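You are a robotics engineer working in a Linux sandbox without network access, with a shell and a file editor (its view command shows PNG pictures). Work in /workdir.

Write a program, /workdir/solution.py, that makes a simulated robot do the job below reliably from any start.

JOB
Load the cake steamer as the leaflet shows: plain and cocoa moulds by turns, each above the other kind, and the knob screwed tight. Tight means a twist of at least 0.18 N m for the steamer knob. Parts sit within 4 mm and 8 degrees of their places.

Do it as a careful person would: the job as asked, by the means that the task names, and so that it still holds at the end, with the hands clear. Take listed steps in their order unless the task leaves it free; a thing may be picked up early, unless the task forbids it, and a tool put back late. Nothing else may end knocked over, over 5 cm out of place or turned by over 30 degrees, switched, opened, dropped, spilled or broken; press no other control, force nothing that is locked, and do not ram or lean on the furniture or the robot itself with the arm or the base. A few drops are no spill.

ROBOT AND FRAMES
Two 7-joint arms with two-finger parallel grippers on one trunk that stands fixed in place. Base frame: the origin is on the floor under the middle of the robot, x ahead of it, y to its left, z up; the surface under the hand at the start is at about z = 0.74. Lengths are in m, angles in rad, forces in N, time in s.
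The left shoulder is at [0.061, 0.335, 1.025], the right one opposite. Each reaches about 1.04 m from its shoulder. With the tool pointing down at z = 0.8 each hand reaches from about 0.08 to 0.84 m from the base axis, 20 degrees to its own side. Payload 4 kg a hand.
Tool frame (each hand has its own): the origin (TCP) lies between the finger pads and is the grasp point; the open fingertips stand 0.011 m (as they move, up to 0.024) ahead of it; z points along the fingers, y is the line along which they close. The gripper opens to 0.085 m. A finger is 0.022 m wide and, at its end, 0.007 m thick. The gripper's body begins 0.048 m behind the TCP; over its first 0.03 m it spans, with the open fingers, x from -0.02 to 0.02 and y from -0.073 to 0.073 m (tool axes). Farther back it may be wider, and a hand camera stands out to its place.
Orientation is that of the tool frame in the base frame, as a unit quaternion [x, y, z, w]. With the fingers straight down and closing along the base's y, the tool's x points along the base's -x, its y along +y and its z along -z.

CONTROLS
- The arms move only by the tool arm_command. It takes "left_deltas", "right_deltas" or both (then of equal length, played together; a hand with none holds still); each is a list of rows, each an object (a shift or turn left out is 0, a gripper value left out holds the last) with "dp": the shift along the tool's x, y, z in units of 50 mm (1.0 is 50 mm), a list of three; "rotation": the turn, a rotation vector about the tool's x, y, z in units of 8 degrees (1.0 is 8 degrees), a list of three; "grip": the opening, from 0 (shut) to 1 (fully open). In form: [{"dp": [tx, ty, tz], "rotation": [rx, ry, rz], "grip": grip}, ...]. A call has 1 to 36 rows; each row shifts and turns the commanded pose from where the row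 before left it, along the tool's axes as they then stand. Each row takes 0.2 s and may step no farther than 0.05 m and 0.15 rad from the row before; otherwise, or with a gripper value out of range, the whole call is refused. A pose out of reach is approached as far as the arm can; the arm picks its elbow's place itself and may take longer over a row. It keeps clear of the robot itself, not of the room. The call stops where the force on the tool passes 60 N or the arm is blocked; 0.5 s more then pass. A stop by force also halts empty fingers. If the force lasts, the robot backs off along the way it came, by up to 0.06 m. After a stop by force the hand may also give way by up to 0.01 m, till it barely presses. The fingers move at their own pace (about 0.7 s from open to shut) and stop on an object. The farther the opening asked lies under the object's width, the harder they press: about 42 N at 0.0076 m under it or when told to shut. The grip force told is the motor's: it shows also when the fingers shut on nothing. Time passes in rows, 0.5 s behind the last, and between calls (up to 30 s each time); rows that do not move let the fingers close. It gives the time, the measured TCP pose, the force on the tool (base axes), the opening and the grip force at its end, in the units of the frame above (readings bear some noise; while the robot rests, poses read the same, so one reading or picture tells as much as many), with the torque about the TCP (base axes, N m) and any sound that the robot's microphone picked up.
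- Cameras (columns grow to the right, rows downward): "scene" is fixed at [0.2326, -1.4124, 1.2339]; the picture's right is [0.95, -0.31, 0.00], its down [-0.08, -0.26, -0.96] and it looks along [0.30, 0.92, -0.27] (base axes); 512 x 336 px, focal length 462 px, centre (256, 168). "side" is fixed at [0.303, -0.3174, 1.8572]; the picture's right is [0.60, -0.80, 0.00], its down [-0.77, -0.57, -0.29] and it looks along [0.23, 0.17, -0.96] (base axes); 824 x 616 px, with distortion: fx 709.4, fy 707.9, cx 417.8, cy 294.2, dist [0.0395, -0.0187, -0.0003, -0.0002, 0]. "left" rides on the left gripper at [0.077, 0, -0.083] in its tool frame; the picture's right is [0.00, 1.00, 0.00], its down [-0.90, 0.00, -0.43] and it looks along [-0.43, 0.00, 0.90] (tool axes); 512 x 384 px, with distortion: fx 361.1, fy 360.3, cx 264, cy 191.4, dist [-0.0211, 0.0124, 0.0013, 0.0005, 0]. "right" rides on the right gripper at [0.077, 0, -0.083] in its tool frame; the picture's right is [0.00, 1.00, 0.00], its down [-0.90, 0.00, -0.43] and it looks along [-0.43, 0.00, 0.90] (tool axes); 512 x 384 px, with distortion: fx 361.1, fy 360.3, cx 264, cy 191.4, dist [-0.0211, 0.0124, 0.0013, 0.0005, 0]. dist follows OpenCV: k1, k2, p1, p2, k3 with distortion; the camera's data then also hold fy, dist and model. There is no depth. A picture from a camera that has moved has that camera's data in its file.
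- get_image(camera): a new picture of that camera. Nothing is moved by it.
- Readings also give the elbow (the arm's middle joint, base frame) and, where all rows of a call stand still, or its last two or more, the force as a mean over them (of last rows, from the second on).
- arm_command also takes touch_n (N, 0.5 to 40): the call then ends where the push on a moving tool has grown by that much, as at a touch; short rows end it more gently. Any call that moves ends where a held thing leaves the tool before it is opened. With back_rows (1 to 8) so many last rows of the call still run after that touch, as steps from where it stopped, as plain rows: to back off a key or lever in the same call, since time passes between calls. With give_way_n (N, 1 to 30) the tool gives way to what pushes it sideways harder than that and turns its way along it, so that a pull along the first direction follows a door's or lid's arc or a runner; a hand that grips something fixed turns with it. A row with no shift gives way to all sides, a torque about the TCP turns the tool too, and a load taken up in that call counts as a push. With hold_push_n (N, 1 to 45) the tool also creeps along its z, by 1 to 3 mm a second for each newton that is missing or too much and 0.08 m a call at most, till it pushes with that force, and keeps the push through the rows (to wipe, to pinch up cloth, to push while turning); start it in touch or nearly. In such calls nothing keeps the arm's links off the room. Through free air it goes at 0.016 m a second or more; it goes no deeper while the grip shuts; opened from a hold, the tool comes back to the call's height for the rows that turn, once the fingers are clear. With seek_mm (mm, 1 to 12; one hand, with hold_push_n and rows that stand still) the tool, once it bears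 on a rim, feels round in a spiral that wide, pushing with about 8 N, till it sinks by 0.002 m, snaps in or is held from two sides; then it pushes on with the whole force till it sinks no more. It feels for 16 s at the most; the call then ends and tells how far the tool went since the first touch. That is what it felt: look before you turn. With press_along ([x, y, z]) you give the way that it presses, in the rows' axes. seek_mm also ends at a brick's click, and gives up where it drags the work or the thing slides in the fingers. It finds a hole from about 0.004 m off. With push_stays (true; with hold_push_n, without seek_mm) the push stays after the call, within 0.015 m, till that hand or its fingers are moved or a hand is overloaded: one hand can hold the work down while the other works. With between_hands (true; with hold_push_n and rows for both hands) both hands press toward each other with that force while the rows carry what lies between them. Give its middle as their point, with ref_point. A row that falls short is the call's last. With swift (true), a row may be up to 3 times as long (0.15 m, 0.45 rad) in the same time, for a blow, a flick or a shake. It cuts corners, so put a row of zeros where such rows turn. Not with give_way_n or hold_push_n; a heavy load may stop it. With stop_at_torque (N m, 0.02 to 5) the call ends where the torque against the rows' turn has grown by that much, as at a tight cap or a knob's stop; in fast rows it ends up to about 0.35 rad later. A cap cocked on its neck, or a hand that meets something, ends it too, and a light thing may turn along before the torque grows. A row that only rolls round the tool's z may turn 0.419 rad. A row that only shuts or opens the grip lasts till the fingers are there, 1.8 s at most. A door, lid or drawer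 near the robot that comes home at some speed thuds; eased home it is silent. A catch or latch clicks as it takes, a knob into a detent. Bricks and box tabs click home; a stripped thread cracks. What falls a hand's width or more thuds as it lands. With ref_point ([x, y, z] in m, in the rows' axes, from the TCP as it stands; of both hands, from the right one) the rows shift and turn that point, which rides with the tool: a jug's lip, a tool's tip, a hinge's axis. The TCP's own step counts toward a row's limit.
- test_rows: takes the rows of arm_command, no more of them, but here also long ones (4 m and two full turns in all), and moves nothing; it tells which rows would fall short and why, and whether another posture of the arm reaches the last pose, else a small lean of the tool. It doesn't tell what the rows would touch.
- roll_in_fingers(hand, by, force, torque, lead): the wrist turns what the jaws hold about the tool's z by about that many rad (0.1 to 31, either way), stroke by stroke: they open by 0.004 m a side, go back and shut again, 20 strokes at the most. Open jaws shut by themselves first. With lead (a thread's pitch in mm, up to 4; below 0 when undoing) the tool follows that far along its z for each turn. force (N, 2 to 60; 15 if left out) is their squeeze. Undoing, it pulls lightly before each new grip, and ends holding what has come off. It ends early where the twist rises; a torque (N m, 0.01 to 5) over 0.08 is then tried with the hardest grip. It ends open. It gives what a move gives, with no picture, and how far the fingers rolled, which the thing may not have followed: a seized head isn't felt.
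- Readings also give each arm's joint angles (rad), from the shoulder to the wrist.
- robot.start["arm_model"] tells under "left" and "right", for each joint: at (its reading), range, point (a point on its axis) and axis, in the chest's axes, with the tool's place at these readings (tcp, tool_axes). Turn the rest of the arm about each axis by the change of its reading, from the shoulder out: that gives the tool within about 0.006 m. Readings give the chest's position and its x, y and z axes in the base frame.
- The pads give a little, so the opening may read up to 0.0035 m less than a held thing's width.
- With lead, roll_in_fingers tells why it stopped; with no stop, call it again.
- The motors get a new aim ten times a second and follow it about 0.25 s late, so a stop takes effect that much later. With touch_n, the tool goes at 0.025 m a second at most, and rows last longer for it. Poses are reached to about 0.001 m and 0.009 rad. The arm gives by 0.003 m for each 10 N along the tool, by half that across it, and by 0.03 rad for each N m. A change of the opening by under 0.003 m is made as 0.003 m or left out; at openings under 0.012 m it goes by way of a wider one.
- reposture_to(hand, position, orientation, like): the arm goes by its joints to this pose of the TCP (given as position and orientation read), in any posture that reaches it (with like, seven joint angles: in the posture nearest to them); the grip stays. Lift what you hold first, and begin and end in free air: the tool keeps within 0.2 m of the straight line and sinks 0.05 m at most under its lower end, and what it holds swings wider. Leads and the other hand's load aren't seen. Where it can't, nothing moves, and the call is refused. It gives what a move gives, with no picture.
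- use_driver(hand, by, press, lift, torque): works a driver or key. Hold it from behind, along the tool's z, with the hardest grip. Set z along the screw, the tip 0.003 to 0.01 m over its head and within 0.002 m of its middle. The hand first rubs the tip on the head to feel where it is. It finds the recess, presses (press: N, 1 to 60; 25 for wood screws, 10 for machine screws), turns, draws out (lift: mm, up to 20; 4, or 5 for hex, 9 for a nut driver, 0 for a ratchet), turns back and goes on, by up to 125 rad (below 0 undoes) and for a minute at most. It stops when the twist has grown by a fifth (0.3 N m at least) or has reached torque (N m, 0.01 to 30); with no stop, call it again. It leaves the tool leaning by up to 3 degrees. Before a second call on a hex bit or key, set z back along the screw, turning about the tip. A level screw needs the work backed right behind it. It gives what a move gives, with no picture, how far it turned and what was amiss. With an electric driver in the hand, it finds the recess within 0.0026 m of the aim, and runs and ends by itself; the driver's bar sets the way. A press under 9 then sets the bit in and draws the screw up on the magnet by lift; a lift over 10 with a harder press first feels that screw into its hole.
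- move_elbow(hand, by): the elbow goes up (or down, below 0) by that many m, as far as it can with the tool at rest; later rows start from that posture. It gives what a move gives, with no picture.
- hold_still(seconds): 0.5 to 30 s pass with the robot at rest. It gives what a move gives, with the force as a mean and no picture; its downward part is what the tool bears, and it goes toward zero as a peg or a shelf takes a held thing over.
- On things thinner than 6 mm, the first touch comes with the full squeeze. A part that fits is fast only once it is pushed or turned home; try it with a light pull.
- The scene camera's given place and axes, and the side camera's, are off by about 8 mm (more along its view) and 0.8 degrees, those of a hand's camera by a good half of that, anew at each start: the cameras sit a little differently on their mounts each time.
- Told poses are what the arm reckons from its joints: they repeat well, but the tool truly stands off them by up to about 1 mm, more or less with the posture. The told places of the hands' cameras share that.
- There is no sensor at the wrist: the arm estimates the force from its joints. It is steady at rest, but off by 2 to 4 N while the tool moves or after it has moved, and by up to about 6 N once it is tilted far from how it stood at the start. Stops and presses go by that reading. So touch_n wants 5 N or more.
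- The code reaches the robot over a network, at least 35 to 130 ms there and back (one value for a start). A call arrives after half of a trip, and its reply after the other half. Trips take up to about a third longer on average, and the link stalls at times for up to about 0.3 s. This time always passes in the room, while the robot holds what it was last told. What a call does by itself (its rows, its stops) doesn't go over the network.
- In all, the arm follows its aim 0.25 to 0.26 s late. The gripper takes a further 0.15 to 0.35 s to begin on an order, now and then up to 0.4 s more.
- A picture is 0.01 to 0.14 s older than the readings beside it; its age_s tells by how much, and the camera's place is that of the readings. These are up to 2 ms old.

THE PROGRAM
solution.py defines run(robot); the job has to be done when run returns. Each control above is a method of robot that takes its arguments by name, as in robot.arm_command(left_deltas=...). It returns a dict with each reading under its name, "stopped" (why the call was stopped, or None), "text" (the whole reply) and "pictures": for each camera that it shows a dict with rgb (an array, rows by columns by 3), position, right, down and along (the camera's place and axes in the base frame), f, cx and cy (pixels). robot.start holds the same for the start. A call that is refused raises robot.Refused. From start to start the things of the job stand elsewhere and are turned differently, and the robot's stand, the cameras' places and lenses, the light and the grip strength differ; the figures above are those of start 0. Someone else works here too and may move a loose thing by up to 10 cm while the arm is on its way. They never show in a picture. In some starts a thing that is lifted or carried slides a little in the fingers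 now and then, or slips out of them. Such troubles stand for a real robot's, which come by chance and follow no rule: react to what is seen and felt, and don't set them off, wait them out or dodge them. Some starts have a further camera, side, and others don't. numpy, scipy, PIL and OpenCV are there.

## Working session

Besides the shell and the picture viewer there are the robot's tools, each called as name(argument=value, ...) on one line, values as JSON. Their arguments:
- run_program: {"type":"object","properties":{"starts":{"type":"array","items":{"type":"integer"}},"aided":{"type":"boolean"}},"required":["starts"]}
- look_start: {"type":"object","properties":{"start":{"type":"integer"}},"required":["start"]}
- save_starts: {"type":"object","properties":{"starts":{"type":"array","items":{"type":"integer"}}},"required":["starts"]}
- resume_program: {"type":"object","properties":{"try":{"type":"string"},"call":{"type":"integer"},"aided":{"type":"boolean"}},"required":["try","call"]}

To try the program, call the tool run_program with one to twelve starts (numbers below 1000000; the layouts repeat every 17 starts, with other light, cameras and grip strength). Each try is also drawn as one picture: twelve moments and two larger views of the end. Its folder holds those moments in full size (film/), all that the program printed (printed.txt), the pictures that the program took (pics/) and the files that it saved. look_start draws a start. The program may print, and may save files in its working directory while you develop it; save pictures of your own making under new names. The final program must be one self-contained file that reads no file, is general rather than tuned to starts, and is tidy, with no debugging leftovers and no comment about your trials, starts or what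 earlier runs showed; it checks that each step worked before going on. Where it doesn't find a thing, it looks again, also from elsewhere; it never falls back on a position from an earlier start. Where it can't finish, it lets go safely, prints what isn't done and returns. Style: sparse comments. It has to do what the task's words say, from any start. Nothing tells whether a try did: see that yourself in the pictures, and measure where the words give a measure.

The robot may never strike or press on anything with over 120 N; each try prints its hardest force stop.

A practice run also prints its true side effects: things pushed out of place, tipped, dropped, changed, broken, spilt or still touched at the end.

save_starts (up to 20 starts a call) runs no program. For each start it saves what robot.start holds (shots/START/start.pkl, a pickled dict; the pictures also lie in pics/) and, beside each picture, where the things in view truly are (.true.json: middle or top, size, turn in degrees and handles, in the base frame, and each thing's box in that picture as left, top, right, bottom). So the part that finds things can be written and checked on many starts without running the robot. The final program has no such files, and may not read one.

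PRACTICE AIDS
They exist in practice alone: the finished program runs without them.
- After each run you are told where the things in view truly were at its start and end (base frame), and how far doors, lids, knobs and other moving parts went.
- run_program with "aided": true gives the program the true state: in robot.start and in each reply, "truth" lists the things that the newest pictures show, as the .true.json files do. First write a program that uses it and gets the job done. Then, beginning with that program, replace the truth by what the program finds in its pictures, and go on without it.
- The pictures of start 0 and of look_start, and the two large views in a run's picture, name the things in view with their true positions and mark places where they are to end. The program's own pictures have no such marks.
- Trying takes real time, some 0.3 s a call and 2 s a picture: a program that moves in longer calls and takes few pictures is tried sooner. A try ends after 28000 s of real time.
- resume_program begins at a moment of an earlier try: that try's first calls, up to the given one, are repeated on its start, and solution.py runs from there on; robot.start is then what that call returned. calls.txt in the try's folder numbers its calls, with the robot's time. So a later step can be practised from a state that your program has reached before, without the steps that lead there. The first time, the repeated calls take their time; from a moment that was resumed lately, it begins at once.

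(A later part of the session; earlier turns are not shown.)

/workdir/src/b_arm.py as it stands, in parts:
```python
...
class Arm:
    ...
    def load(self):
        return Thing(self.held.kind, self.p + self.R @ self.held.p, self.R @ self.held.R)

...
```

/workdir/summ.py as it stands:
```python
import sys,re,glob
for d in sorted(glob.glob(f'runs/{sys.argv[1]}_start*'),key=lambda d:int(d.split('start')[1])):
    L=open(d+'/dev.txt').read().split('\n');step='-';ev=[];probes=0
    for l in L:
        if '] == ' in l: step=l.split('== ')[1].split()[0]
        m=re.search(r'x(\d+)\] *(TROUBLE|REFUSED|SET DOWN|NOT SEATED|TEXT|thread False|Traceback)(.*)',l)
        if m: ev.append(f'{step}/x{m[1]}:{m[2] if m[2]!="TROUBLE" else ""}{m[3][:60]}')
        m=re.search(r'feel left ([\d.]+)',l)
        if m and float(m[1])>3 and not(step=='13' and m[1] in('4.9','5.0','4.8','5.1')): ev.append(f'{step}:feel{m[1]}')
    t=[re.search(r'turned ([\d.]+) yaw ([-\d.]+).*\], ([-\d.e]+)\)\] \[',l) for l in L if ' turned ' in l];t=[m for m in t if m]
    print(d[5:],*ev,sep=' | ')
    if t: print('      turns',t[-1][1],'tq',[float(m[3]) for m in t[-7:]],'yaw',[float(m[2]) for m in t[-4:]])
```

run_program(starts=[16,101,102,103,104,105,106,107,108,109,110,111], aided=true)

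```text
start 16: the program ran to its end; ended at 1057 s after 574 calls; force stops 0; side effects: none; picture: runs/026_start16/film.png
truly, at the start (base frame, m): steamer stand middle [0.555, -0.049, 0.834], turned 5.0 degrees; steamer tier middle [0.667, 0.255, 0.753], turned -90.0 degrees; drip cover middle [0.667, -0.385, 0.757], turned -90.0 degrees; spacer tube middle [0.687, 0.107, 0.761], turned 32.0 degrees; spacer tube middle [0.662, -0.253, 0.761], turned -31.0 degrees; grip sleeve middle [0.732, 0.107, 0.754], turned 46.0 degrees; plain batter mould middle [0.515, 0.215, 0.76], turned -90.0 degrees; cocoa batter mould middle [0.515, 0.125, 0.76], turned -90.0 degrees; cocoa batter mould middle [0.6, 0.118, 0.76], turned -90.0 degrees; plain batter mould middle [0.49, 0.321, 0.76], turned 0.0 degrees; cocoa batter mould middle [0.579, -0.236, 0.76], turned 102.0 degrees; plain batter mould middle [0.515, -0.435, 0.76], turned -90.0 degrees; plain batter mould middle [0.515, -0.345, 0.76], turned -90.0 degrees; cocoa batter mould middle [0.495, -0.229, 0.76], turned -10.0 degrees; steamer knob middle [0.727, -0.245, 0.753], turned -90.0 degrees; black baking tray middle [0.615, 0.21, 0.746], turned -90.0 degrees
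truly, at the end (base frame, m): steamer stand middle [0.557, -0.051, 0.834], turned 5.0 degrees; steamer tier middle [0.558, -0.051, 0.829], turned -85.0 degrees; drip cover middle [0.558, -0.052, 0.885], turned -91.0 degrees; spacer tube middle [0.557, -0.051, 0.855], turned 13.0 degrees; spacer tube middle [0.558, -0.05, 0.803], turned -31.0 degrees; grip sleeve middle [0.557, -0.051, 0.908], turned 44.0 degrees; plain batter mould middle [0.599, -0.084, 0.822], turned -73.0 degrees; cocoa batter mould middle [0.592, -0.01, 0.822], turned -71.0 degrees; cocoa batter mould middle [0.518, -0.018, 0.771], turned -90.0 degrees; plain batter mould middle [0.59, -0.011, 0.771], turned 0.0 degrees; cocoa batter mould middle [0.524, -0.091, 0.822], turned 100.0 degrees; plain batter mould middle [0.516, -0.017, 0.822], turned -90.0 degrees; plain batter mould middle [0.524, -0.091, 0.771], turned -90.0 degrees; cocoa batter mould middle [0.597, -0.083, 0.771], turned -6.0 degrees; steamer knob middle [0.557, -0.051, 0.927], turned -112.0 degrees; checked tea towel middle [0.607, 0.474, 0.762], its own corners [[0.524, 0.546, 0.745], [0.524, 0.413, 0.745], [0.68, 0.406, 0.78], [0.65, 0.546, 0.746]], 21% lying open

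start 101: the program ran to its end; ended at 900 s after 480 calls; force stops 0; side effects: none; picture: runs/026_start101/film.png
truly, at the start (base frame, m): steamer stand middle [0.555, -0.049, 0.834], turned 5.0 degrees; steamer tier middle [0.667, 0.255, 0.753], turned -90.0 degrees; drip cover middle [0.667, -0.385, 0.757], turned -90.0 degrees; spacer tube middle [0.687, 0.107, 0.761], turned 32.0 degrees; spacer tube middle [0.662, -0.253, 0.761], turned -31.0 degrees; grip sleeve middle [0.732, 0.107, 0.754], turned 46.0 degrees; plain batter mould middle [0.515, 0.215, 0.76], turned -90.0 degrees; cocoa batter mould middle [0.515, 0.125, 0.76], turned -90.0 degrees; cocoa batter mould middle [0.6, 0.118, 0.76], turned -90.0 degrees; plain batter mould middle [0.49, 0.321, 0.76], turned 0.0 degrees; cocoa batter mould middle [0.579, -0.236, 0.76], turned 102.0 degrees; plain batter mould middle [0.515, -0.435, 0.76], turned -90.0 degrees; plain batter mould middle [0.515, -0.345, 0.76], turned -90.0 degrees; cocoa batter mould middle [0.495, -0.229, 0.76], turned -10.0 degrees; steamer knob middle [0.727, -0.245, 0.753], turned -90.0 degrees; black baking tray middle [0.615, 0.21, 0.746], turned -90.0 degrees
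truly, at the end (base frame, m): steamer stand middle [0.556, -0.05, 0.834], turned 6.0 degrees; steamer tier middle [0.556, -0.05, 0.829], turned -85.0 degrees; drip cover middle [0.555, -0.05, 0.885], turned -91.0 degrees; spacer tube middle [0.555, -0.05, 0.855], turned 13.0 degrees; spacer tube middle [0.555, -0.05, 0.803], turned -31.0 degrees; grip sleeve middle [0.556, -0.05, 0.908], turned 41.0 degrees; plain batter mould middle [0.598, -0.083, 0.822], turned -71.0 degrees; cocoa batter mould middle [0.589, -0.009, 0.822], turned -91.0 degrees; cocoa batter mould middle [0.516, -0.017, 0.77], turned -90.0 degrees; plain batter mould middle [0.588, -0.01, 0.77], turned 1.0 degrees; cocoa batter mould middle [0.524, -0.091, 0.822], turned 101.0 degrees; plain batter mould middle [0.523, -0.09, 0.771], turned -90.0 degrees; plain batter mould middle [0.516, -0.015, 0.822], turned -90.0 degrees; cocoa batter mould middle [0.595, -0.083, 0.771], turned -8.0 degrees; steamer knob middle [0.556, -0.05, 0.927], turned -116.0 degrees; checked tea towel middle [0.607, 0.475, 0.762], its own corners [[0.524, 0.546, 0.745], [0.524, 0.414, 0.745], [0.679, 0.406, 0.78], [0.649, 0.546, 0.746]], 21% lying open

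start 102: the program ran to its end; ended at 269 s after 160 calls; force stops 0; side effects: st spacer1 is still touched; picture: runs/026_start102/film.png
truly, at the start (base frame, m): steamer stand middle [0.646, -0.144, 0.834], turned 4.0 degrees; steamer tier middle [0.717, 0.155, 0.753], turned -90.0 degrees; drip cover middle [0.71, -0.498, 0.757], turned 79.0 degrees; spacer tube middle [0.61, 0.08, 0.761], turned 85.0 degrees; spacer tube middle [0.659, -0.353, 0.761], turned 180.0 degrees; grip sleeve middle [0.796, -0.01, 0.754], turned 80.0 degrees; plain batter mould middle [0.542, 0.116, 0.76], turned -164.0 degrees; cocoa batter mould middle [0.55, 0.011, 0.76], turned 134.0 degrees; cocoa batter mould middle [0.65, 0.018, 0.76], turned -90.0 degrees; plain batter mould middle [0.539, 0.212, 0.76], turned -11.0 degrees; cocoa batter mould middle [0.58, -0.349, 0.76], turned 161.0 degrees; plain batter mould middle [0.565, -0.535, 0.76], turned -90.0 degrees; plain batter mould middle [0.565, -0.445, 0.76], turned -90.0 degrees; cocoa batter mould middle [0.413, -0.412, 0.756], turned -82.0 degrees; steamer knob middle [0.777, -0.345, 0.753], turned -90.0 degrees; black baking tray middle [0.665, 0.11, 0.746], turned -90.0 degrees
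truly, at the end (base frame, m): steamer stand middle [0.712, -0.205, 0.834], turned 3.0 degrees; steamer tier middle [0.717, 0.155, 0.753], turned -90.0 degrees; drip cover middle [0.71, -0.498, 0.757], turned 79.0 degrees; spacer tube middle [0.61, 0.08, 0.761], turned 85.0 degrees; spacer tube middle [0.712, -0.206, 0.895], turned -180.0 degrees; grip sleeve middle [0.796, -0.01, 0.754], turned 80.0 degrees; plain batter mould middle [0.542, 0.116, 0.76], turned -164.0 degrees; cocoa batter mould middle [0.674, -0.17, 0.771], turned 135.0 degrees; cocoa batter mould middle [0.65, 0.018, 0.76], turned -90.0 degrees; plain batter mould middle [0.539, 0.212, 0.76], turned -11.0 degrees; cocoa batter mould middle [0.752, -0.24, 0.771], turned 161.0 degrees; plain batter mould middle [0.748, -0.167, 0.771], turned -90.0 degrees; plain batter mould middle [0.676, -0.243, 0.771], turned -91.0 degrees; cocoa batter mould middle [0.413, -0.412, 0.756], turned -82.0 degrees; steamer knob middle [0.777, -0.345, 0.753], turned -90.0 degrees; steamer leaflet middle [0.922, -0.169, 0.873], turned -90.0 degrees
Stopped: row 1 steps farther than a row can; nothing moved.
Stopped: row 1 steps farther than a row can; nothing moved.
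Not done: putting in the spacer, putting in the tier, putting in the plain, putting in the cocoa, putting in the plain, putting in the cocoa, putting in the spacer, putting in the cover, putting in the sleeve, putting in the knob, screwing the knob tight

start 103: the program ran to its end; ended at 1000 s after 550 calls; force stops 0; side effects: none; picture: runs/026_start103/film.png
truly, at the start (base frame, m): steamer stand middle [0.685, -0.036, 0.834], turned 85.0 degrees; steamer tier middle [0.767, 0.305, 0.753], turned -90.0 degrees; drip cover middle [0.767, -0.335, 0.757], turned -90.0 degrees; spacer tube middle [0.756, 0.131, 0.761], turned 102.0 degrees; spacer tube middle [0.762, -0.212, 0.761], turned 99.0 degrees; grip sleeve middle [0.827, 0.165, 0.754], turned -90.0 degrees; plain batter mould middle [0.616, 0.281, 0.76], turned -93.0 degrees; cocoa batter mould middle [0.588, 0.174, 0.76], turned -29.0 degrees; cocoa batter mould middle [0.683, 0.176, 0.76], turned 11.0 degrees; plain batter mould middle [0.615, 0.355, 0.76], turned -90.0 degrees; cocoa batter mould middle [0.7, -0.198, 0.76], turned -90.0 degrees; plain batter mould middle [0.615, -0.385, 0.76], turned -90.0 degrees; plain batter mould middle [0.602, -0.312, 0.76], turned -163.0 degrees; cocoa batter mould middle [0.52, -0.174, 0.756], turned -47.0 degrees; steamer knob middle [0.834, -0.076, 0.749], turned -69.0 degrees; brown baking tray middle [0.715, -0.29, 0.746], turned -90.0 degrees
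truly, at the end (base frame, m): steamer stand middle [0.684, -0.037, 0.834], turned 79.0 degrees; steamer tier middle [0.684, -0.037, 0.829], turned -101.0 degrees; drip cover middle [0.683, -0.036, 0.885], turned -97.0 degrees; spacer tube middle [0.683, -0.037, 0.855], turned 90.0 degrees; spacer tube middle [0.683, -0.037, 0.803], turned 91.0 degrees; grip sleeve middle [0.683, -0.037, 0.908], turned -100.0 degrees; plain batter mould middle [0.655, 0.007, 0.822], turned -98.0 degrees; cocoa batter mould middle [0.714, -0.079, 0.771], turned -39.0 degrees; cocoa batter mould middle [0.727, -0.006, 0.822], turned 4.0 degrees; plain batter mould middle [0.728, -0.006, 0.771], turned -95.0 degrees; cocoa batter mould middle [0.653, 0.007, 0.771], turned -96.0 degrees; plain batter mould middle [0.64, -0.066, 0.771], turned -95.0 degrees; plain batter mould middle [0.715, -0.081, 0.822], turned -170.0 degrees; cocoa batter mould middle [0.642, -0.067, 0.823], turned -53.0 degrees; steamer knob middle [0.684, -0.037, 0.927], turned 33.0 degrees; checked tea towel middle [0.707, 0.525, 0.762], its own corners [[0.624, 0.596, 0.745], [0.624, 0.464, 0.745], [0.779, 0.456, 0.78], [0.749, 0.596, 0.746]], 21% lying open

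start 104: the program ran to its end; ended at 872 s after 492 calls; force stops 0; side effects: none; picture: runs/026_start104/film.png
truly, at the start (base frame, m): steamer stand middle [0.622, -0.062, 0.834], turned 81.0 degrees; steamer tier middle [0.656, 0.275, 0.753], turned -91.0 degrees; drip cover middle [0.667, -0.385, 0.757], turned -90.0 degrees; spacer tube middle [0.669, 0.123, 0.761], turned 114.0 degrees; spacer tube middle [0.673, -0.218, 0.761], turned 160.0 degrees; grip sleeve middle [0.73, 0.14, 0.754], turned -96.0 degrees; plain batter mould middle [0.503, 0.239, 0.76], turned -91.0 degrees; cocoa batter mould middle [0.501, 0.149, 0.76], turned -91.0 degrees; cocoa batter mould middle [0.586, 0.14, 0.76], turned -91.0 degrees; plain batter mould middle [0.495, 0.313, 0.76], turned 162.0 degrees; cocoa batter mould middle [0.609, -0.227, 0.76], turned -122.0 degrees; plain batter mould middle [0.515, -0.435, 0.76], turned -90.0 degrees; plain batter mould middle [0.534, -0.326, 0.76], turned -85.0 degrees; cocoa batter mould middle [0.379, -0.242, 0.756], turned -1.0 degrees; steamer knob middle [0.727, -0.245, 0.753], turned -90.0 degrees; black baking tray middle [0.603, 0.232, 0.746], turned -91.0 degrees
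truly, at the end (base frame, m): steamer stand middle [0.622, -0.064, 0.834], turned 74.0 degrees; steamer tier middle [0.622, -0.064, 0.829], turned 164.0 degrees; drip cover middle [0.621, -0.063, 0.885], turned -99.0 degrees; spacer tube middle [0.621, -0.064, 0.855], turned 107.0 degrees; spacer tube middle [0.622, -0.063, 0.803], turned 152.0 degrees; grip sleeve middle [0.621, -0.064, 0.908], turned -102.0 degrees; plain batter mould middle [0.596, -0.018, 0.822], turned -99.0 degrees; cocoa batter mould middle [0.576, -0.089, 0.822], turned -97.0 degrees; cocoa batter mould middle [0.595, -0.018, 0.771], turned -118.0 degrees; plain batter mould middle [0.667, -0.037, 0.771], turned 155.0 degrees; cocoa batter mould middle [0.648, -0.111, 0.771], turned -128.0 degrees; plain batter mould middle [0.576, -0.089, 0.771], turned -96.0 degrees; plain batter mould middle [0.648, -0.11, 0.822], turned -83.0 degrees; cocoa batter mould middle [0.668, -0.039, 0.822], turned -108.0 degrees; steamer knob middle [0.622, -0.064, 0.927], turned -123.0 degrees; checked tea towel middle [0.607, 0.475, 0.762], its own corners [[0.524, 0.546, 0.745], [0.524, 0.414, 0.745], [0.679, 0.406, 0.78], [0.649, 0.546, 0.746]], 21% lying open

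start 105: the program ran to its end; ended at 1246 s after 670 calls; force stops 0; side effects: none; picture: runs/026_start105/film.png
truly, at the start (base frame, m): steamer stand middle [0.651, -0.077, 0.834], turned 81.0 degrees; steamer tier middle [0.667, 0.255, 0.753], turned -90.0 degrees; drip cover middle [0.667, -0.385, 0.757], turned -90.0 degrees; spacer tube middle [0.665, 0.104, 0.761], turned -57.0 degrees; spacer tube middle [0.67, -0.245, 0.761], turned -90.0 degrees; grip sleeve middle [0.727, 0.1, 0.754], turned -179.0 degrees; plain batter mould middle [0.515, 0.215, 0.76], turned -90.0 degrees; cocoa batter mould middle [0.5, 0.095, 0.76], turned -170.0 degrees; cocoa batter mould middle [0.597, 0.092, 0.76], turned -113.0 degrees; plain batter mould middle [0.515, 0.305, 0.76], turned -90.0 degrees; cocoa batter mould middle [0.6, -0.248, 0.76], turned -90.0 degrees; plain batter mould middle [0.515, -0.435, 0.76], turned -90.0 degrees; plain batter mould middle [0.528, -0.347, 0.76], turned -36.0 degrees; cocoa batter mould middle [0.407, -0.23, 0.756], turned 110.0 degrees; steamer knob middle [0.739, -0.231, 0.753], turned 147.0 degrees; black baking tray middle [0.615, 0.21, 0.746], turned -90.0 degrees
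truly, at the end (base frame, m): steamer stand middle [0.651, -0.076, 0.834], turned 75.0 degrees; steamer tier middle [0.651, -0.076, 0.829], turned -105.0 degrees; drip cover middle [0.651, -0.075, 0.885], turned -89.0 degrees; spacer tube middle [0.651, -0.076, 0.855], turned -65.0 degrees; spacer tube middle [0.651, -0.076, 0.803], turned -93.0 degrees; grip sleeve middle [0.651, -0.076, 0.908], turned 173.0 degrees; plain batter mould middle [0.696, -0.049, 0.771], turned -95.0 degrees; cocoa batter mould middle [0.678, -0.121, 0.771], turned -173.0 degrees; cocoa batter mould middle [0.624, -0.03, 0.771], turned -137.0 degrees; plain batter mould middle [0.625, -0.03, 0.822], turned -94.0 degrees; cocoa batter mould middle [0.606, -0.104, 0.822], turned -95.0 degrees; plain batter mould middle [0.605, -0.102, 0.771], turned -95.0 degrees; plain batter mould middle [0.678, -0.122, 0.822], turned -35.0 degrees; cocoa batter mould middle [0.697, -0.049, 0.822], turned 23.0 degrees; steamer knob middle [0.651, -0.076, 0.927], turned 109.0 degrees; checked tea towel middle [0.607, 0.474, 0.762], its own corners [[0.524, 0.546, 0.745], [0.524, 0.413, 0.745], [0.68, 0.406, 0.78], [0.65, 0.546, 0.746]], 21% lying open

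start 106: the program ran to its end; ended at 871 s after 462 calls; force stops 0; side effects: none; picture: runs/026_start106/film.png
truly, at the start (base frame, m): steamer stand middle [0.669, -0.061, 0.834], turned 88.0 degrees; steamer tier middle [0.767, 0.255, 0.753], turned -90.0 degrees; drip cover middle [0.767, -0.385, 0.757], turned -90.0 degrees; spacer tube middle [0.77, 0.115, 0.761], turned -90.0 degrees; spacer tube middle [0.77, -0.245, 0.761], turned -90.0 degrees; grip sleeve middle [0.827, 0.115, 0.754], turned -90.0 degrees; plain batter mould middle [0.593, 0.249, 0.76], turned 91.0 degrees; cocoa batter mould middle [0.625, 0.113, 0.76], turned -71.0 degrees; cocoa batter mould middle [0.7, 0.118, 0.76], turned -90.0 degrees; plain batter mould middle [0.601, 0.331, 0.76], turned -5.0 degrees; cocoa batter mould middle [0.7, -0.248, 0.76], turned -90.0 degrees; plain batter mould middle [0.615, -0.435, 0.76], turned -90.0 degrees; plain batter mould middle [0.615, -0.345, 0.76], turned -90.0 degrees; cocoa batter mould middle [0.464, -0.249, 0.756], turned 55.0 degrees; steamer knob middle [0.837, -0.223, 0.753], turned 156.0 degrees; black baking tray middle [0.715, 0.21, 0.746], turned -90.0 degrees
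truly, at the end (base frame, m): steamer stand middle [0.669, -0.062, 0.834], turned 88.0 degrees; steamer tier middle [0.669, -0.062, 0.829], turned -92.0 degrees; drip cover middle [0.668, -0.062, 0.885], turned -91.0 degrees; spacer tube middle [0.669, -0.063, 0.855], turned -87.0 degrees; spacer tube middle [0.669, -0.061, 0.803], turned -89.0 degrees; grip sleeve middle [0.669, -0.062, 0.908], turned -89.0 degrees; plain batter mould middle [0.634, -0.024, 0.822], turned 90.0 degrees; cocoa batter mould middle [0.632, -0.098, 0.822], turned -72.0 degrees; cocoa batter mould middle [0.707, -0.026, 0.822], turned -91.0 degrees; plain batter mould middle [0.708, -0.027, 0.771], turned -6.0 degrees; cocoa batter mould middle [0.633, -0.024, 0.771], turned -90.0 degrees; plain batter mould middle [0.63, -0.097, 0.771], turned -90.0 degrees; plain batter mould middle [0.706, -0.101, 0.822], turned -70.0 degrees; cocoa batter mould middle [0.704, -0.101, 0.771], turned 53.0 degrees; steamer knob middle [0.669, -0.062, 0.927], turned 132.0 degrees; checked tea towel middle [0.707, 0.474, 0.762], its own corners [[0.624, 0.546, 0.745], [0.624, 0.413, 0.745], [0.78, 0.406, 0.78], [0.75, 0.546, 0.746]], 21% lying open

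start 107: the program ran to its end; ended at 856 s after 462 calls; force stops 0; side effects: none; picture: runs/026_start107/film.png
truly, at the start (base frame, m): steamer stand middle [0.65, -0.001, 0.834], turned -89.0 degrees; steamer tier middle [0.717, 0.305, 0.753], turned -90.0 degrees; drip cover middle [0.717, -0.335, 0.757], turned -90.0 degrees; spacer tube middle [0.728, 0.166, 0.761], turned 83.0 degrees; spacer tube middle [0.72, -0.195, 0.761], turned -90.0 degrees; grip sleeve middle [0.775, 0.134, 0.754], turned -116.0 degrees; plain batter mould middle [0.565, 0.265, 0.76], turned -90.0 degrees; cocoa batter mould middle [0.557, 0.14, 0.76], turned -97.0 degrees; cocoa batter mould middle [0.65, 0.168, 0.76], turned -90.0 degrees; plain batter mould middle [0.56, 0.371, 0.76], turned -59.0 degrees; cocoa batter mould middle [0.65, -0.198, 0.76], turned -90.0 degrees; plain batter mould middle [0.56, -0.41, 0.76], turned -58.0 degrees; plain batter mould middle [0.543, -0.328, 0.76], turned 0.0 degrees; cocoa batter mould middle [0.565, -0.205, 0.76], turned -90.0 degrees; steamer knob middle [0.791, -0.067, 0.749], turned 140.0 degrees; black baking tray middle [0.665, 0.26, 0.746], turned -90.0 degrees
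truly, at the end (base frame, m): steamer stand middle [0.652, -0.001, 0.834], turned -90.0 degrees; steamer tier middle [0.653, -0.001, 0.829], turned -90.0 degrees; drip cover middle [0.653, -0.001, 0.885], turned -91.0 degrees; spacer tube middle [0.653, -0.001, 0.855], turned 80.0 degrees; spacer tube middle [0.653, -0.001, 0.803], turned -91.0 degrees; grip sleeve middle [0.652, -0.001, 0.908], turned -117.0 degrees; plain batter mould middle [0.689, 0.037, 0.771], turned -90.0 degrees; cocoa batter mould middle [0.69, 0.037, 0.822], turned -87.0 degrees; cocoa batter mould middle [0.616, 0.036, 0.771], turned -90.0 degrees; plain batter mould middle [0.616, 0.036, 0.822], turned -60.0 degrees; cocoa batter mould middle [0.689, -0.038, 0.771], turned -90.0 degrees; plain batter mould middle [0.616, -0.039, 0.771], turned -59.0 degrees; plain batter mould middle [0.691, -0.038, 0.822], turned 10.0 degrees; cocoa batter mould middle [0.617, -0.039, 0.822], turned -90.0 degrees; steamer knob middle [0.652, -0.001, 0.927], turned 109.0 degrees; checked tea towel middle [0.657, 0.524, 0.762], its own corners [[0.574, 0.596, 0.745], [0.574, 0.463, 0.745], [0.73, 0.456, 0.78], [0.7, 0.596, 0.746]], 21% lying open

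start 108: the program ran to its end; ended at 825 s after 464 calls; force stops 0; side effects: none; picture: runs/026_start108/film.png
truly, at the start (base frame, m): steamer stand middle [0.603, -0.083, 0.834], turned 91.0 degrees; steamer tier middle [0.712, 0.269, 0.753], turned -90.0 degrees; drip cover middle [0.709, -0.396, 0.757], turned -90.0 degrees; spacer tube middle [0.704, 0.105, 0.761], turned -173.0 degrees; spacer tube middle [0.712, -0.256, 0.761], turned -90.0 degrees; grip sleeve middle [0.789, -0.083, 0.75], turned 8.0 degrees; plain batter mould middle [0.56, 0.229, 0.76], turned -90.0 degrees; cocoa batter mould middle [0.56, 0.139, 0.76], turned -90.0 degrees; cocoa batter mould middle [0.636, 0.108, 0.76], turned -62.0 degrees; plain batter mould middle [0.56, 0.319, 0.76], turned -90.0 degrees; cocoa batter mould middle [0.642, -0.259, 0.76], turned -90.0 degrees; plain batter mould middle [0.531, -0.446, 0.76], turned -14.0 degrees; plain batter mould middle [0.567, -0.366, 0.76], turned 4.0 degrees; cocoa batter mould middle [0.485, -0.298, 0.756], turned -65.0 degrees; steamer knob middle [0.777, -0.252, 0.753], turned 55.0 degrees; black baking tray middle [0.66, 0.224, 0.746], turned -90.0 degrees
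truly, at the end (base frame, m): steamer stand middle [0.605, -0.083, 0.834], turned 89.0 degrees; steamer tier middle [0.606, -0.083, 0.829], turned -91.0 degrees; drip cover middle [0.606, -0.083, 0.885], turned -93.0 degrees; spacer tube middle [0.606, -0.083, 0.855], turned -175.0 degrees; spacer tube middle [0.605, -0.083, 0.803], turned -92.0 degrees; grip sleeve middle [0.606, -0.083, 0.908], turned 8.0 degrees; plain batter mould middle [0.643, -0.046, 0.771], turned -92.0 degrees; cocoa batter mould middle [0.643, -0.046, 0.822], turned -92.0 degrees; cocoa batter mould middle [0.569, -0.046, 0.771], turned -64.0 degrees; plain batter mould middle [0.57, -0.045, 0.822], turned -92.0 degrees; cocoa batter mould middle [0.642, -0.121, 0.771], turned -92.0 degrees; plain batter mould middle [0.567, -0.12, 0.771], turned -14.0 degrees; plain batter mould middle [0.643, -0.12, 0.822], turned 2.0 degrees; cocoa batter mould middle [0.569, -0.12, 0.822], turned -69.0 degrees; steamer knob middle [0.605, -0.083, 0.927], turned 20.0 degrees; checked tea towel middle [0.657, 0.475, 0.762], its own corners [[0.574, 0.546, 0.745], [0.574, 0.414, 0.745], [0.729, 0.406, 0.78], [0.699, 0.546, 0.746]], 21% lying open

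start 109: the program ran to its end; ended at 903 s after 484 calls; force stops 0; side effects: none; picture: runs/026_start109/film.png
truly, at the start (base frame, m): steamer stand middle [0.542, -0.058, 0.834], turned 81.0 degrees; steamer tier middle [0.667, 0.255, 0.753], turned -90.0 degrees; drip cover middle [0.667, -0.385, 0.757], turned -90.0 degrees; spacer tube middle [0.67, 0.115, 0.761], turned -90.0 degrees; spacer tube middle [0.689, -0.263, 0.761], turned 138.0 degrees; grip sleeve middle [0.727, 0.115, 0.754], turned -90.0 degrees; plain batter mould middle [0.515, 0.215, 0.76], turned -90.0 degrees; cocoa batter mould middle [0.525, 0.112, 0.76], turned 21.0 degrees; cocoa batter mould middle [0.615, 0.111, 0.76], turned -163.0 degrees; plain batter mould middle [0.497, 0.32, 0.76], turned 78.0 degrees; cocoa batter mould middle [0.6, -0.248, 0.76], turned -90.0 degrees; plain batter mould middle [0.489, -0.461, 0.76], turned 148.0 degrees; plain batter mould middle [0.515, -0.345, 0.76], turned -90.0 degrees; cocoa batter mould middle [0.359, -0.259, 0.756], turned -87.0 degrees; steamer knob middle [0.727, -0.213, 0.753], turned -26.0 degrees; brown baking tray middle [0.615, -0.34, 0.746], turned -90.0 degrees
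truly, at the end (base frame, m): steamer stand middle [0.543, -0.058, 0.834], turned 80.0 degrees; steamer tier middle [0.543, -0.058, 0.829], turned -100.0 degrees; drip cover middle [0.543, -0.057, 0.885], turned -91.0 degrees; spacer tube middle [0.543, -0.057, 0.855], turned -91.0 degrees; spacer tube middle [0.543, -0.058, 0.803], turned 141.0 degrees; grip sleeve middle [0.543, -0.058, 0.908], turned -92.0 degrees; plain batter mould middle [0.585, -0.028, 0.771], turned -90.0 degrees; cocoa batter mould middle [0.501, -0.089, 0.822], turned 20.0 degrees; cocoa batter mould middle [0.512, -0.016, 0.771], turned -160.0 degrees; plain batter mould middle [0.512, -0.015, 0.822], turned 78.0 degrees; cocoa batter mould middle [0.573, -0.1, 0.771], turned -90.0 degrees; plain batter mould middle [0.574, -0.101, 0.822], turned 159.0 degrees; plain batter mould middle [0.499, -0.088, 0.771], turned -90.0 degrees; cocoa batter mould middle [0.585, -0.027, 0.822], turned -108.0 degrees; steamer knob middle [0.543, -0.058, 0.927], turned -49.0 degrees; checked tea towel middle [0.607, 0.474, 0.762], its own corners [[0.524, 0.546, 0.745], [0.524, 0.413, 0.745], [0.68, 0.406, 0.78], [0.65, 0.546, 0.746]], 21% lying open

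start 110: the program ran to its end; ended at 872 s after 479 calls; force stops 0; side effects: none; picture: runs/026_start110/film.png
truly, at the start (base frame, m): steamer stand middle [0.627, 0.032, 0.834], turned -73.0 degrees; steamer tier middle [0.767, 0.355, 0.753], turned -90.0 degrees; drip cover middle [0.767, -0.285, 0.757], turned -90.0 degrees; spacer tube middle [0.77, 0.215, 0.761], turned -90.0 degrees; spacer tube middle [0.781, -0.131, 0.761], turned -69.0 degrees; grip sleeve middle [0.842, 0.237, 0.754], turned -121.0 degrees; plain batter mould middle [0.593, 0.322, 0.76], turned 108.0 degrees; cocoa batter mould middle [0.615, 0.225, 0.76], turned -90.0 degrees; cocoa batter mould middle [0.7, 0.218, 0.76], turned -90.0 degrees; plain batter mould middle [0.615, 0.405, 0.76], turned -90.0 degrees; cocoa batter mould middle [0.716, -0.149, 0.76], turned 73.0 degrees; plain batter mould middle [0.593, -0.359, 0.76], turned 5.0 degrees; plain batter mould middle [0.615, -0.245, 0.76], turned -90.0 degrees; cocoa batter mould middle [0.499, -0.13, 0.756], turned 52.0 degrees; steamer knob middle [0.827, -0.145, 0.753], turned -90.0 degrees; brown baking tray middle [0.715, -0.24, 0.746], turned -90.0 degrees
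truly, at the end (base frame, m): steamer stand middle [0.627, 0.032, 0.834], turned -74.0 degrees; steamer tier middle [0.628, 0.032, 0.829], turned 16.0 degrees; drip cover middle [0.628, 0.033, 0.885], turned -93.0 degrees; spacer tube middle [0.628, 0.032, 0.855], turned -93.0 degrees; spacer tube middle [0.627, 0.032, 0.803], turned -73.0 degrees; grip sleeve middle [0.627, 0.033, 0.908], turned -125.0 degrees; plain batter mould middle [0.582, 0.057, 0.822], turned 106.0 degrees; cocoa batter mould middle [0.653, 0.079, 0.822], turned -91.0 degrees; cocoa batter mould middle [0.604, -0.014, 0.822], turned -90.0 degrees; plain batter mould middle [0.653, 0.079, 0.771], turned -91.0 degrees; cocoa batter mould middle [0.581, 0.058, 0.771], turned 72.0 degrees; plain batter mould middle [0.675, 0.007, 0.822], turned 34.0 degrees; plain batter mould middle [0.603, -0.014, 0.771], turned -91.0 degrees; cocoa batter mould middle [0.674, 0.008, 0.771], turned 41.0 degrees; steamer knob middle [0.627, 0.032, 0.927], turned -123.0 degrees; checked tea towel middle [0.707, 0.575, 0.762], its own corners [[0.624, 0.646, 0.745], [0.624, 0.514, 0.745], [0.779, 0.506, 0.78], [0.749, 0.646, 0.746]], 21% lying open

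start 111: the program ran to its end; ended at 878 s after 481 calls; force stops 0; side effects: none; picture: runs/026_start111/film.png
truly, at the start (base frame, m): steamer stand middle [0.652, -0.051, 0.834], turned -84.0 degrees; steamer tier middle [0.717, 0.255, 0.753], turned -90.0 degrees; drip cover middle [0.717, -0.385, 0.757], turned -90.0 degrees; spacer tube middle [0.701, 0.088, 0.761], turned -145.0 degrees; spacer tube middle [0.708, -0.233, 0.761], turned 53.0 degrees; grip sleeve middle [0.793, 0.042, 0.75], turned -176.0 degrees; plain batter mould middle [0.557, 0.23, 0.76], turned 29.0 degrees; cocoa batter mould middle [0.544, 0.113, 0.76], turned -43.0 degrees; cocoa batter mould middle [0.65, 0.118, 0.76], turned -90.0 degrees; plain batter mould middle [0.571, 0.322, 0.76], turned -139.0 degrees; cocoa batter mould middle [0.65, -0.248, 0.76], turned -90.0 degrees; plain batter mould middle [0.565, -0.435, 0.76], turned -90.0 degrees; plain batter mould middle [0.565, -0.345, 0.76], turned -90.0 degrees; cocoa batter mould middle [0.434, -0.228, 0.756], turned 53.0 degrees; steamer knob middle [0.777, -0.245, 0.753], turned -90.0 degrees; black baking tray middle [0.665, 0.21, 0.746], turned -90.0 degrees
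truly, at the end (base frame, m): steamer stand middle [0.652, -0.051, 0.834], turned -84.0 degrees; steamer tier middle [0.652, -0.051, 0.829], turned -84.0 degrees; drip cover middle [0.652, -0.05, 0.885], turned -91.0 degrees; spacer tube middle [0.652, -0.051, 0.803], turned -166.0 degrees; spacer tube middle [0.652, -0.051, 0.855], turned 52.0 degrees; grip sleeve middle [0.652, -0.05, 0.908], turned 179.0 degrees; plain batter mould middle [0.685, -0.011, 0.771], turned 28.0 degrees; cocoa batter mould middle [0.611, -0.019, 0.771], turned -44.0 degrees; cocoa batter mould middle [0.62, -0.091, 0.822], turned -90.0 degrees; plain batter mould middle [0.612, -0.018, 0.822], turned -140.0 degrees; cocoa batter mould middle [0.685, -0.011, 0.822], turned -90.0 degrees; plain batter mould middle [0.62, -0.092, 0.771], turned -91.0 degrees; plain batter mould middle [0.694, -0.085, 0.822], turned -70.0 degrees; cocoa batter mould middle [0.694, -0.085, 0.771], turned 52.0 degrees; steamer knob middle [0.652, -0.051, 0.927], turned -117.0 degrees; checked tea towel middle [0.657, 0.475, 0.762], its own corners [[0.574, 0.546, 0.745], [0.574, 0.414, 0.745], [0.729, 0.406, 0.78], [0.699, 0.546, 0.746]], 21% lying open
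```

```bash
cd /workdir; python3 summ.py 026 | cut -c1-420; tail -22 runs/026_start102/dev.txt | cut -c1-210; cat t39.out | cut -c1-200
```

```text
026_start16 | 3/x44: the cocoa slipped out of the fingers | 3/x48:NOT SEATED | 9/x97: the cocoa slipped out of the fingers | 9/x101:NOT SEATED
026_start101 | 13:feel5.4 | 13:feel4.7
026_start102 | 4:feel92.7 | 4/x52:REFUSED arm_command row 1 steps farther than a row can; nothing mov | 4/x52:REFUSED arm_command row 1 steps farther than a row can; nothing mov | 4/x52:REFUSED arm_command row 1 steps farther than a row can; nothing mov | 4/x52:REFUSED arm_command row 1 steps farther than a row can; nothing mov | 4/x52:REFUSED arm_command row 1 steps farther than a row can; nothing mov | 4/x52:REFUSE
026_start103 | 1/x34:SET DOWN knob [0.615 0.356 0.743] | 1:feel5.5 | 11/x90: the cover is no longer where it was
026_start104
026_start105 | 0/x29: the plain slipped out of the fingers | 0/x33:NOT SEATED | 1/x56: the cocoa slipped out of the fingers | 1/x60:NOT SEATED | 3/x87: the cocoa is no longer where it was | 9/x137: the cocoa slipped out of the fingers | 9/x141:NOT SEATED
026_start106
026_start107
026_start108
026_start109 | 13:feel5.6 | 13:feel5.2
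026_start110 | 13:feel4.5 | 13:feel5.2 | 13:feel5.3 | 13:feel5.3
026_start111 | 13:feel5.7 | 13:feel6.0 | 13:feel5.6 | 13:feel5.5 | 13:feel5.7
[131 t229 x46]   feel left 0.9 F [ 0.6 -0.2 -0.9]
[132 t229 x47]   stack 0.71/108 stand err [ 0.3 -0.3  0.2] tilt 0.0/0 yaw -0.0 | plain err [ 0.8 -1.5  0.4] tilt 0.0/0 s=0.56/27
[137 t236 x48]   stack 0.80/182 stand err [ 0.6 -0.3 -0.2] tilt 0.0/0 yaw -0.5 | cocoa err [-0.4  0.1 -0.5] tilt 0.0/0 s=0.91/54
[139 t238 x49]   stack 0.77/183 stand err [ 0.8 -0.6 -0.3] tilt 0.0/0 yaw -0.4 | cocoa err [-0.1 -0.2 -0.6] tilt 0.0/0 s=0.93/54
[139 t238 x49] == 4 spacer right cost 1.53 lean 38 h -70->-70
[142 t243 x50]   refind 0.80 moved [-0.5 -0.2 -0.1] spacer err [ 0.3 -0.7 -0.4] tilt 0.0/0
[145 t248 x50]   feel left 0.5 F [-0.1  1.7 -1.3]
[149 t254 x51]   load 0.72/0.72 spacer err [ 0.7 -0.2  0.5] tilt 0.3/0 moved [-0.8 -0.  -0.7] w 0.0176 prior  err [ 0.6 -0.  -0.5] tilt 0.3/0
[151 t262 x52]   stack 0.83/191 stand err [-0.6  0.1 -0.4] tilt 0.0/0 yaw -1.1 | cocoa err [-2.3 -0.8 -0.3] tilt 0.0/0 s=0.69/49
[153 t266 x52]   feel left 0.6 F [ 0.   0.1 -3. ]
[154 t268 x52]   feel left 92.7 F [-0.7  2.  -2.9]
[155 t268 x52] REFUSED arm_command row 1 steps farther than a row can; nothing moved
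[155 t268 x52] TAKE STOCK
[156 t268 x52] REFUSED arm_command row 1 steps farther than a row can; nothing moved
[156 t268 x52] TAKE STOCK
[157 t268 x52] REFUSED arm_command row 1 steps farther than a row can; nothing moved
[157 t268 x52] TAKE STOCK
[158 t268 x52] REFUSED arm_command row 1 steps farther than a row can; nothing moved
[158 t268 x52] TAKE STOCK
[159 t268 x52] REFUSED arm_command row 1 steps farther than a row can; nothing moved
[160 t268 x52] REFUSED arm_command row 1 steps farther than a row can; nothing moved
[160 t268 x52] end, real 417 cpu 42
3 (0.09, -0.007) [ 0.74 -0.08] ['3cocoa:NONE', 'tier r35 c1.4 gap15', 'cover r-20 c0.6 gap15']
5 (0.086, 0.028) [0.74 0.03] ['tier l-32 c1.7 gap15', 'cover r-30 c0.6 gap15', '13knob:NONE']
8 (0.088, 0.021) [0.72 0.05] ['0plain c3.2', 'aside:cocoa', 'tier l35 c1.9 gap15', '9cocoa:NONE', 'cover r-20 c0.6 gap15']
```

```bash
cd /workdir && python3 - <<'EOF'
import pickle,numpy as np
L=pickle.load(open('runs/026_start102/log.pkl','rb'))
for c in range(150,len(L)):
    k,kw,r=L[c]
    if k=='arm_command': print(c+1,{a:(len(b) if isinstance(b,list) else b) for a,b in kw.items()},r['t'],r['right_position'],r['right_contact_force'],r['right_joint angles'],r['stopped'])
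print(L[-1][2]['text'][-700:])
print(L[-1][1]['right_deltas'][:2])
EOF
pgrep -af t39 | head -3; for s in 16 105; do grep -B4 -A1 "slipped" runs/026_start$s/dev.txt | grep -E "stopped|TEXT|feel" | cut -c1-120; done
```

```text
152 {'right_deltas': 1} 262.5 [0.7096, -0.1973, 0.9796] [-0.1, 1.5, -2.2] [0.487, 0.983, 0.0, 0.698, 0.654, 1.569, 1.396] None
153 {'right_deltas': 15, 'touch_n': 9} 266.1 [0.7098, -0.1976, 0.945] [0.0, 0.1, -3.0] [0.487, 1.002, 0.002, 0.768, 0.656, 1.497, 1.342] None
154 {'right_deltas': 24, 'touch_n': 9} 267.9 [0.7097, -0.1982, 0.92] [-0.7, 2.0, -2.9] [0.487, 1.019, 0.003, 0.813, 0.658, 1.447, 1.306] None
0.37, 1.105, -0.759, 1.22, -1.803]
left_elbow: [0.3079, 0.2159, 1.345]
right_position: [0.7097, -0.1982, 0.92]
right_orientation: [0.542, 0.775, -0.186, 0.266]
right_contact_force: [-0.7, 2.0, -2.9]
right_torque: [-0.35, -0.12, 0.25]
right_grip_width: 0.0176
right_gripper_force: 37.8
right_joint angles: [0.487, 1.019, 0.003, 0.813, 0.658, 1.447, 1.306]
right_elbow: [0.3789, -0.1671, 1.2459]
right hand out of reach, approached as far as the arm can: row 6 (row 6: the arm would meet the other arm; short by 0.004 m and 0.0 rad)
right joints allow a turn about the tool's z of: [3.84, -1.745]
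chest position: [-0.0002, 0.0001, 1.0248]
chest axes: [[1.0, 0.0, 0.0], [0.0, 1.0, 0.0], [0.0, 0.0, 1.0]]
[{'dp': [0.04830623711148889, -0.0013431517593048778, 0.07926850352932517], 'rotation': [-0.0026520777417285897, 0.021038626905028404, -0.0033897546841022666]}, {'dp': [0.060677886961714986, 5.868359604748936e-05, 0.07701769285561985], 'rotation': [0.00011510051580720374, -0.0009147229363901668, 0.00014754243738061257]}]
[126 t213 x44]   feel left 1.4 F [-2.7 -0.7  1.4]
[128 t216 x44]   stopped: stopped in row 4 (right hand): the held thing left the tool; the commanded pose is now the mea
[303 t524 x97]   feel left 0.7 F [-1.7  1.5  0.8]
[306 t528 x97]   stopped: stopped in row 7 (left hand): the held thing left the tool; the commanded pose is now the meas
[68 t132 x29]   feel left 0.7 F [-1.3 -0.7 -1.7]
[70 t134 x29]   stopped: stopped in row 4 (left hand): the held thing left the tool; the commanded pose is now the measu
[145 t276 x56]   feel left 0.5 F [-0.1 -0.2  0. ]
[147 t279 x56]   stopped: stopped in row 4 (right hand): the held thing left the tool; the commanded pose is now the mea
[403 t726 x137]   feel left 0.7 F [ 1.2 -0.1 -2.2]
[405 t730 x137]   stopped: stopped in row 4 (right hand): the held thing left the tool; the commanded pose is now the me
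```

```bash
cd /workdir && cat > solution.py <<'EOF'
import numpy as np
from scipy.spatial.transform import Rotation
def run(robot):
    r=robot.start;R=Rotation.from_quat(r['right_orientation']).as_matrix();print(r['right_position'])
    for d in ([0,0,0],[0,0,.01],[0,0,.01],[0,0,-.04],[0,0,-.04],[0,0,.02]):
        r=robot.arm_command(right_deltas=[{'dp':(R.T@np.array(d)/.05).tolist()}])
        print(d,r['right_position'],r['stopped'],[l for l in r['text'].split('\n') if 'reach' in l],[k for k in r if 'reach' in k or 'short' in k])
EOF
```

```text
(no output)
```

resume_program(try="026_start102", call=154)

```text
start 102: the program ran to its end; ended at 273 s after 6 calls; force stops 0; side effects: st spacer1 is still touched; picture: runs/027_start102/film.png
truly, at the start (base frame, m): steamer stand middle [0.646, -0.144, 0.834], turned 4.0 degrees; steamer tier middle [0.717, 0.155, 0.753], turned -90.0 degrees; drip cover middle [0.71, -0.498, 0.757], turned 79.0 degrees; spacer tube middle [0.61, 0.08, 0.761], turned 85.0 degrees; spacer tube middle [0.659, -0.353, 0.761], turned 180.0 degrees; grip sleeve middle [0.796, -0.01, 0.754], turned 80.0 degrees; plain batter mould middle [0.542, 0.116, 0.76], turned -164.0 degrees; cocoa batter mould middle [0.55, 0.011, 0.76], turned 134.0 degrees; cocoa batter mould middle [0.65, 0.018, 0.76], turned -90.0 degrees; plain batter mould middle [0.539, 0.212, 0.76], turned -11.0 degrees; cocoa batter mould middle [0.58, -0.349, 0.76], turned 161.0 degrees; plain batter mould middle [0.565, -0.535, 0.76], turned -90.0 degrees; plain batter mould middle [0.565, -0.445, 0.76], turned -90.0 degrees; cocoa batter mould middle [0.413, -0.412, 0.756], turned -82.0 degrees; steamer knob middle [0.777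, -0.345, 0.753], turned -90.0 degrees; black baking tray middle [0.665, 0.11, 0.746], turned -90.0 degrees
truly, at the end (base frame, m): steamer stand middle [0.712, -0.206, 0.834], turned 3.0 degrees; steamer tier middle [0.717, 0.155, 0.753], turned -90.0 degrees; drip cover middle [0.71, -0.498, 0.757], turned 79.0 degrees; spacer tube middle [0.61, 0.08, 0.761], turned 85.0 degrees; spacer tube middle [0.712, -0.206, 0.915], turned -180.0 degrees; grip sleeve middle [0.796, -0.01, 0.754], turned 80.0 degrees; plain batter mould middle [0.542, 0.116, 0.76], turned -164.0 degrees; cocoa batter mould middle [0.674, -0.171, 0.771], turned 135.0 degrees; cocoa batter mould middle [0.65, 0.018, 0.76], turned -90.0 degrees; plain batter mould middle [0.539, 0.212, 0.76], turned -11.0 degrees; cocoa batter mould middle [0.751, -0.24, 0.771], turned 161.0 degrees; plain batter mould middle [0.747, -0.167, 0.771], turned -90.0 degrees; plain batter mould middle [0.676, -0.244, 0.771], turned -91.0 degrees; cocoa batter mould middle [0.413, -0.412, 0.756], turned -82.0 degrees; steamer knob middle [0.777, -0.345, 0.753], turned -90.0 degrees; steamer leaflet middle [0.922, -0.169, 0.873], turned -90.0 degrees
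[0.7097, -0.1982, 0.9202]
[0, 0, 0] [0.7097, -0.1982, 0.9202] None [] []
[0, 0, 0.01] [0.7095, -0.1981, 0.9297] None [] []
[0, 0, 0.01] [0.7097, -0.1981, 0.9395] None [] []
[0, 0, -0.04] [0.7095, -0.1983, 0.9201] None ['right hand out of reach, approached as far as the arm can: row 1 (row 1: the arm would meet the other arm; short by 0.02 m and 0.0 rad)'] ['right hand out of reach, approached as far as the arm can']
[0, 0, -0.04] [0.7095, -0.1983, 0.9201] None ['right hand out of reach, approached as far as the arm can: row 1 (row 1: the arm would meet the other arm; short by 0.04 m and 0.0 rad)'] ['right hand out of reach, approached as far as the arm can']
[0, 0, 0.02] [0.7095, -0.1987, 0.9401] None [] []
```

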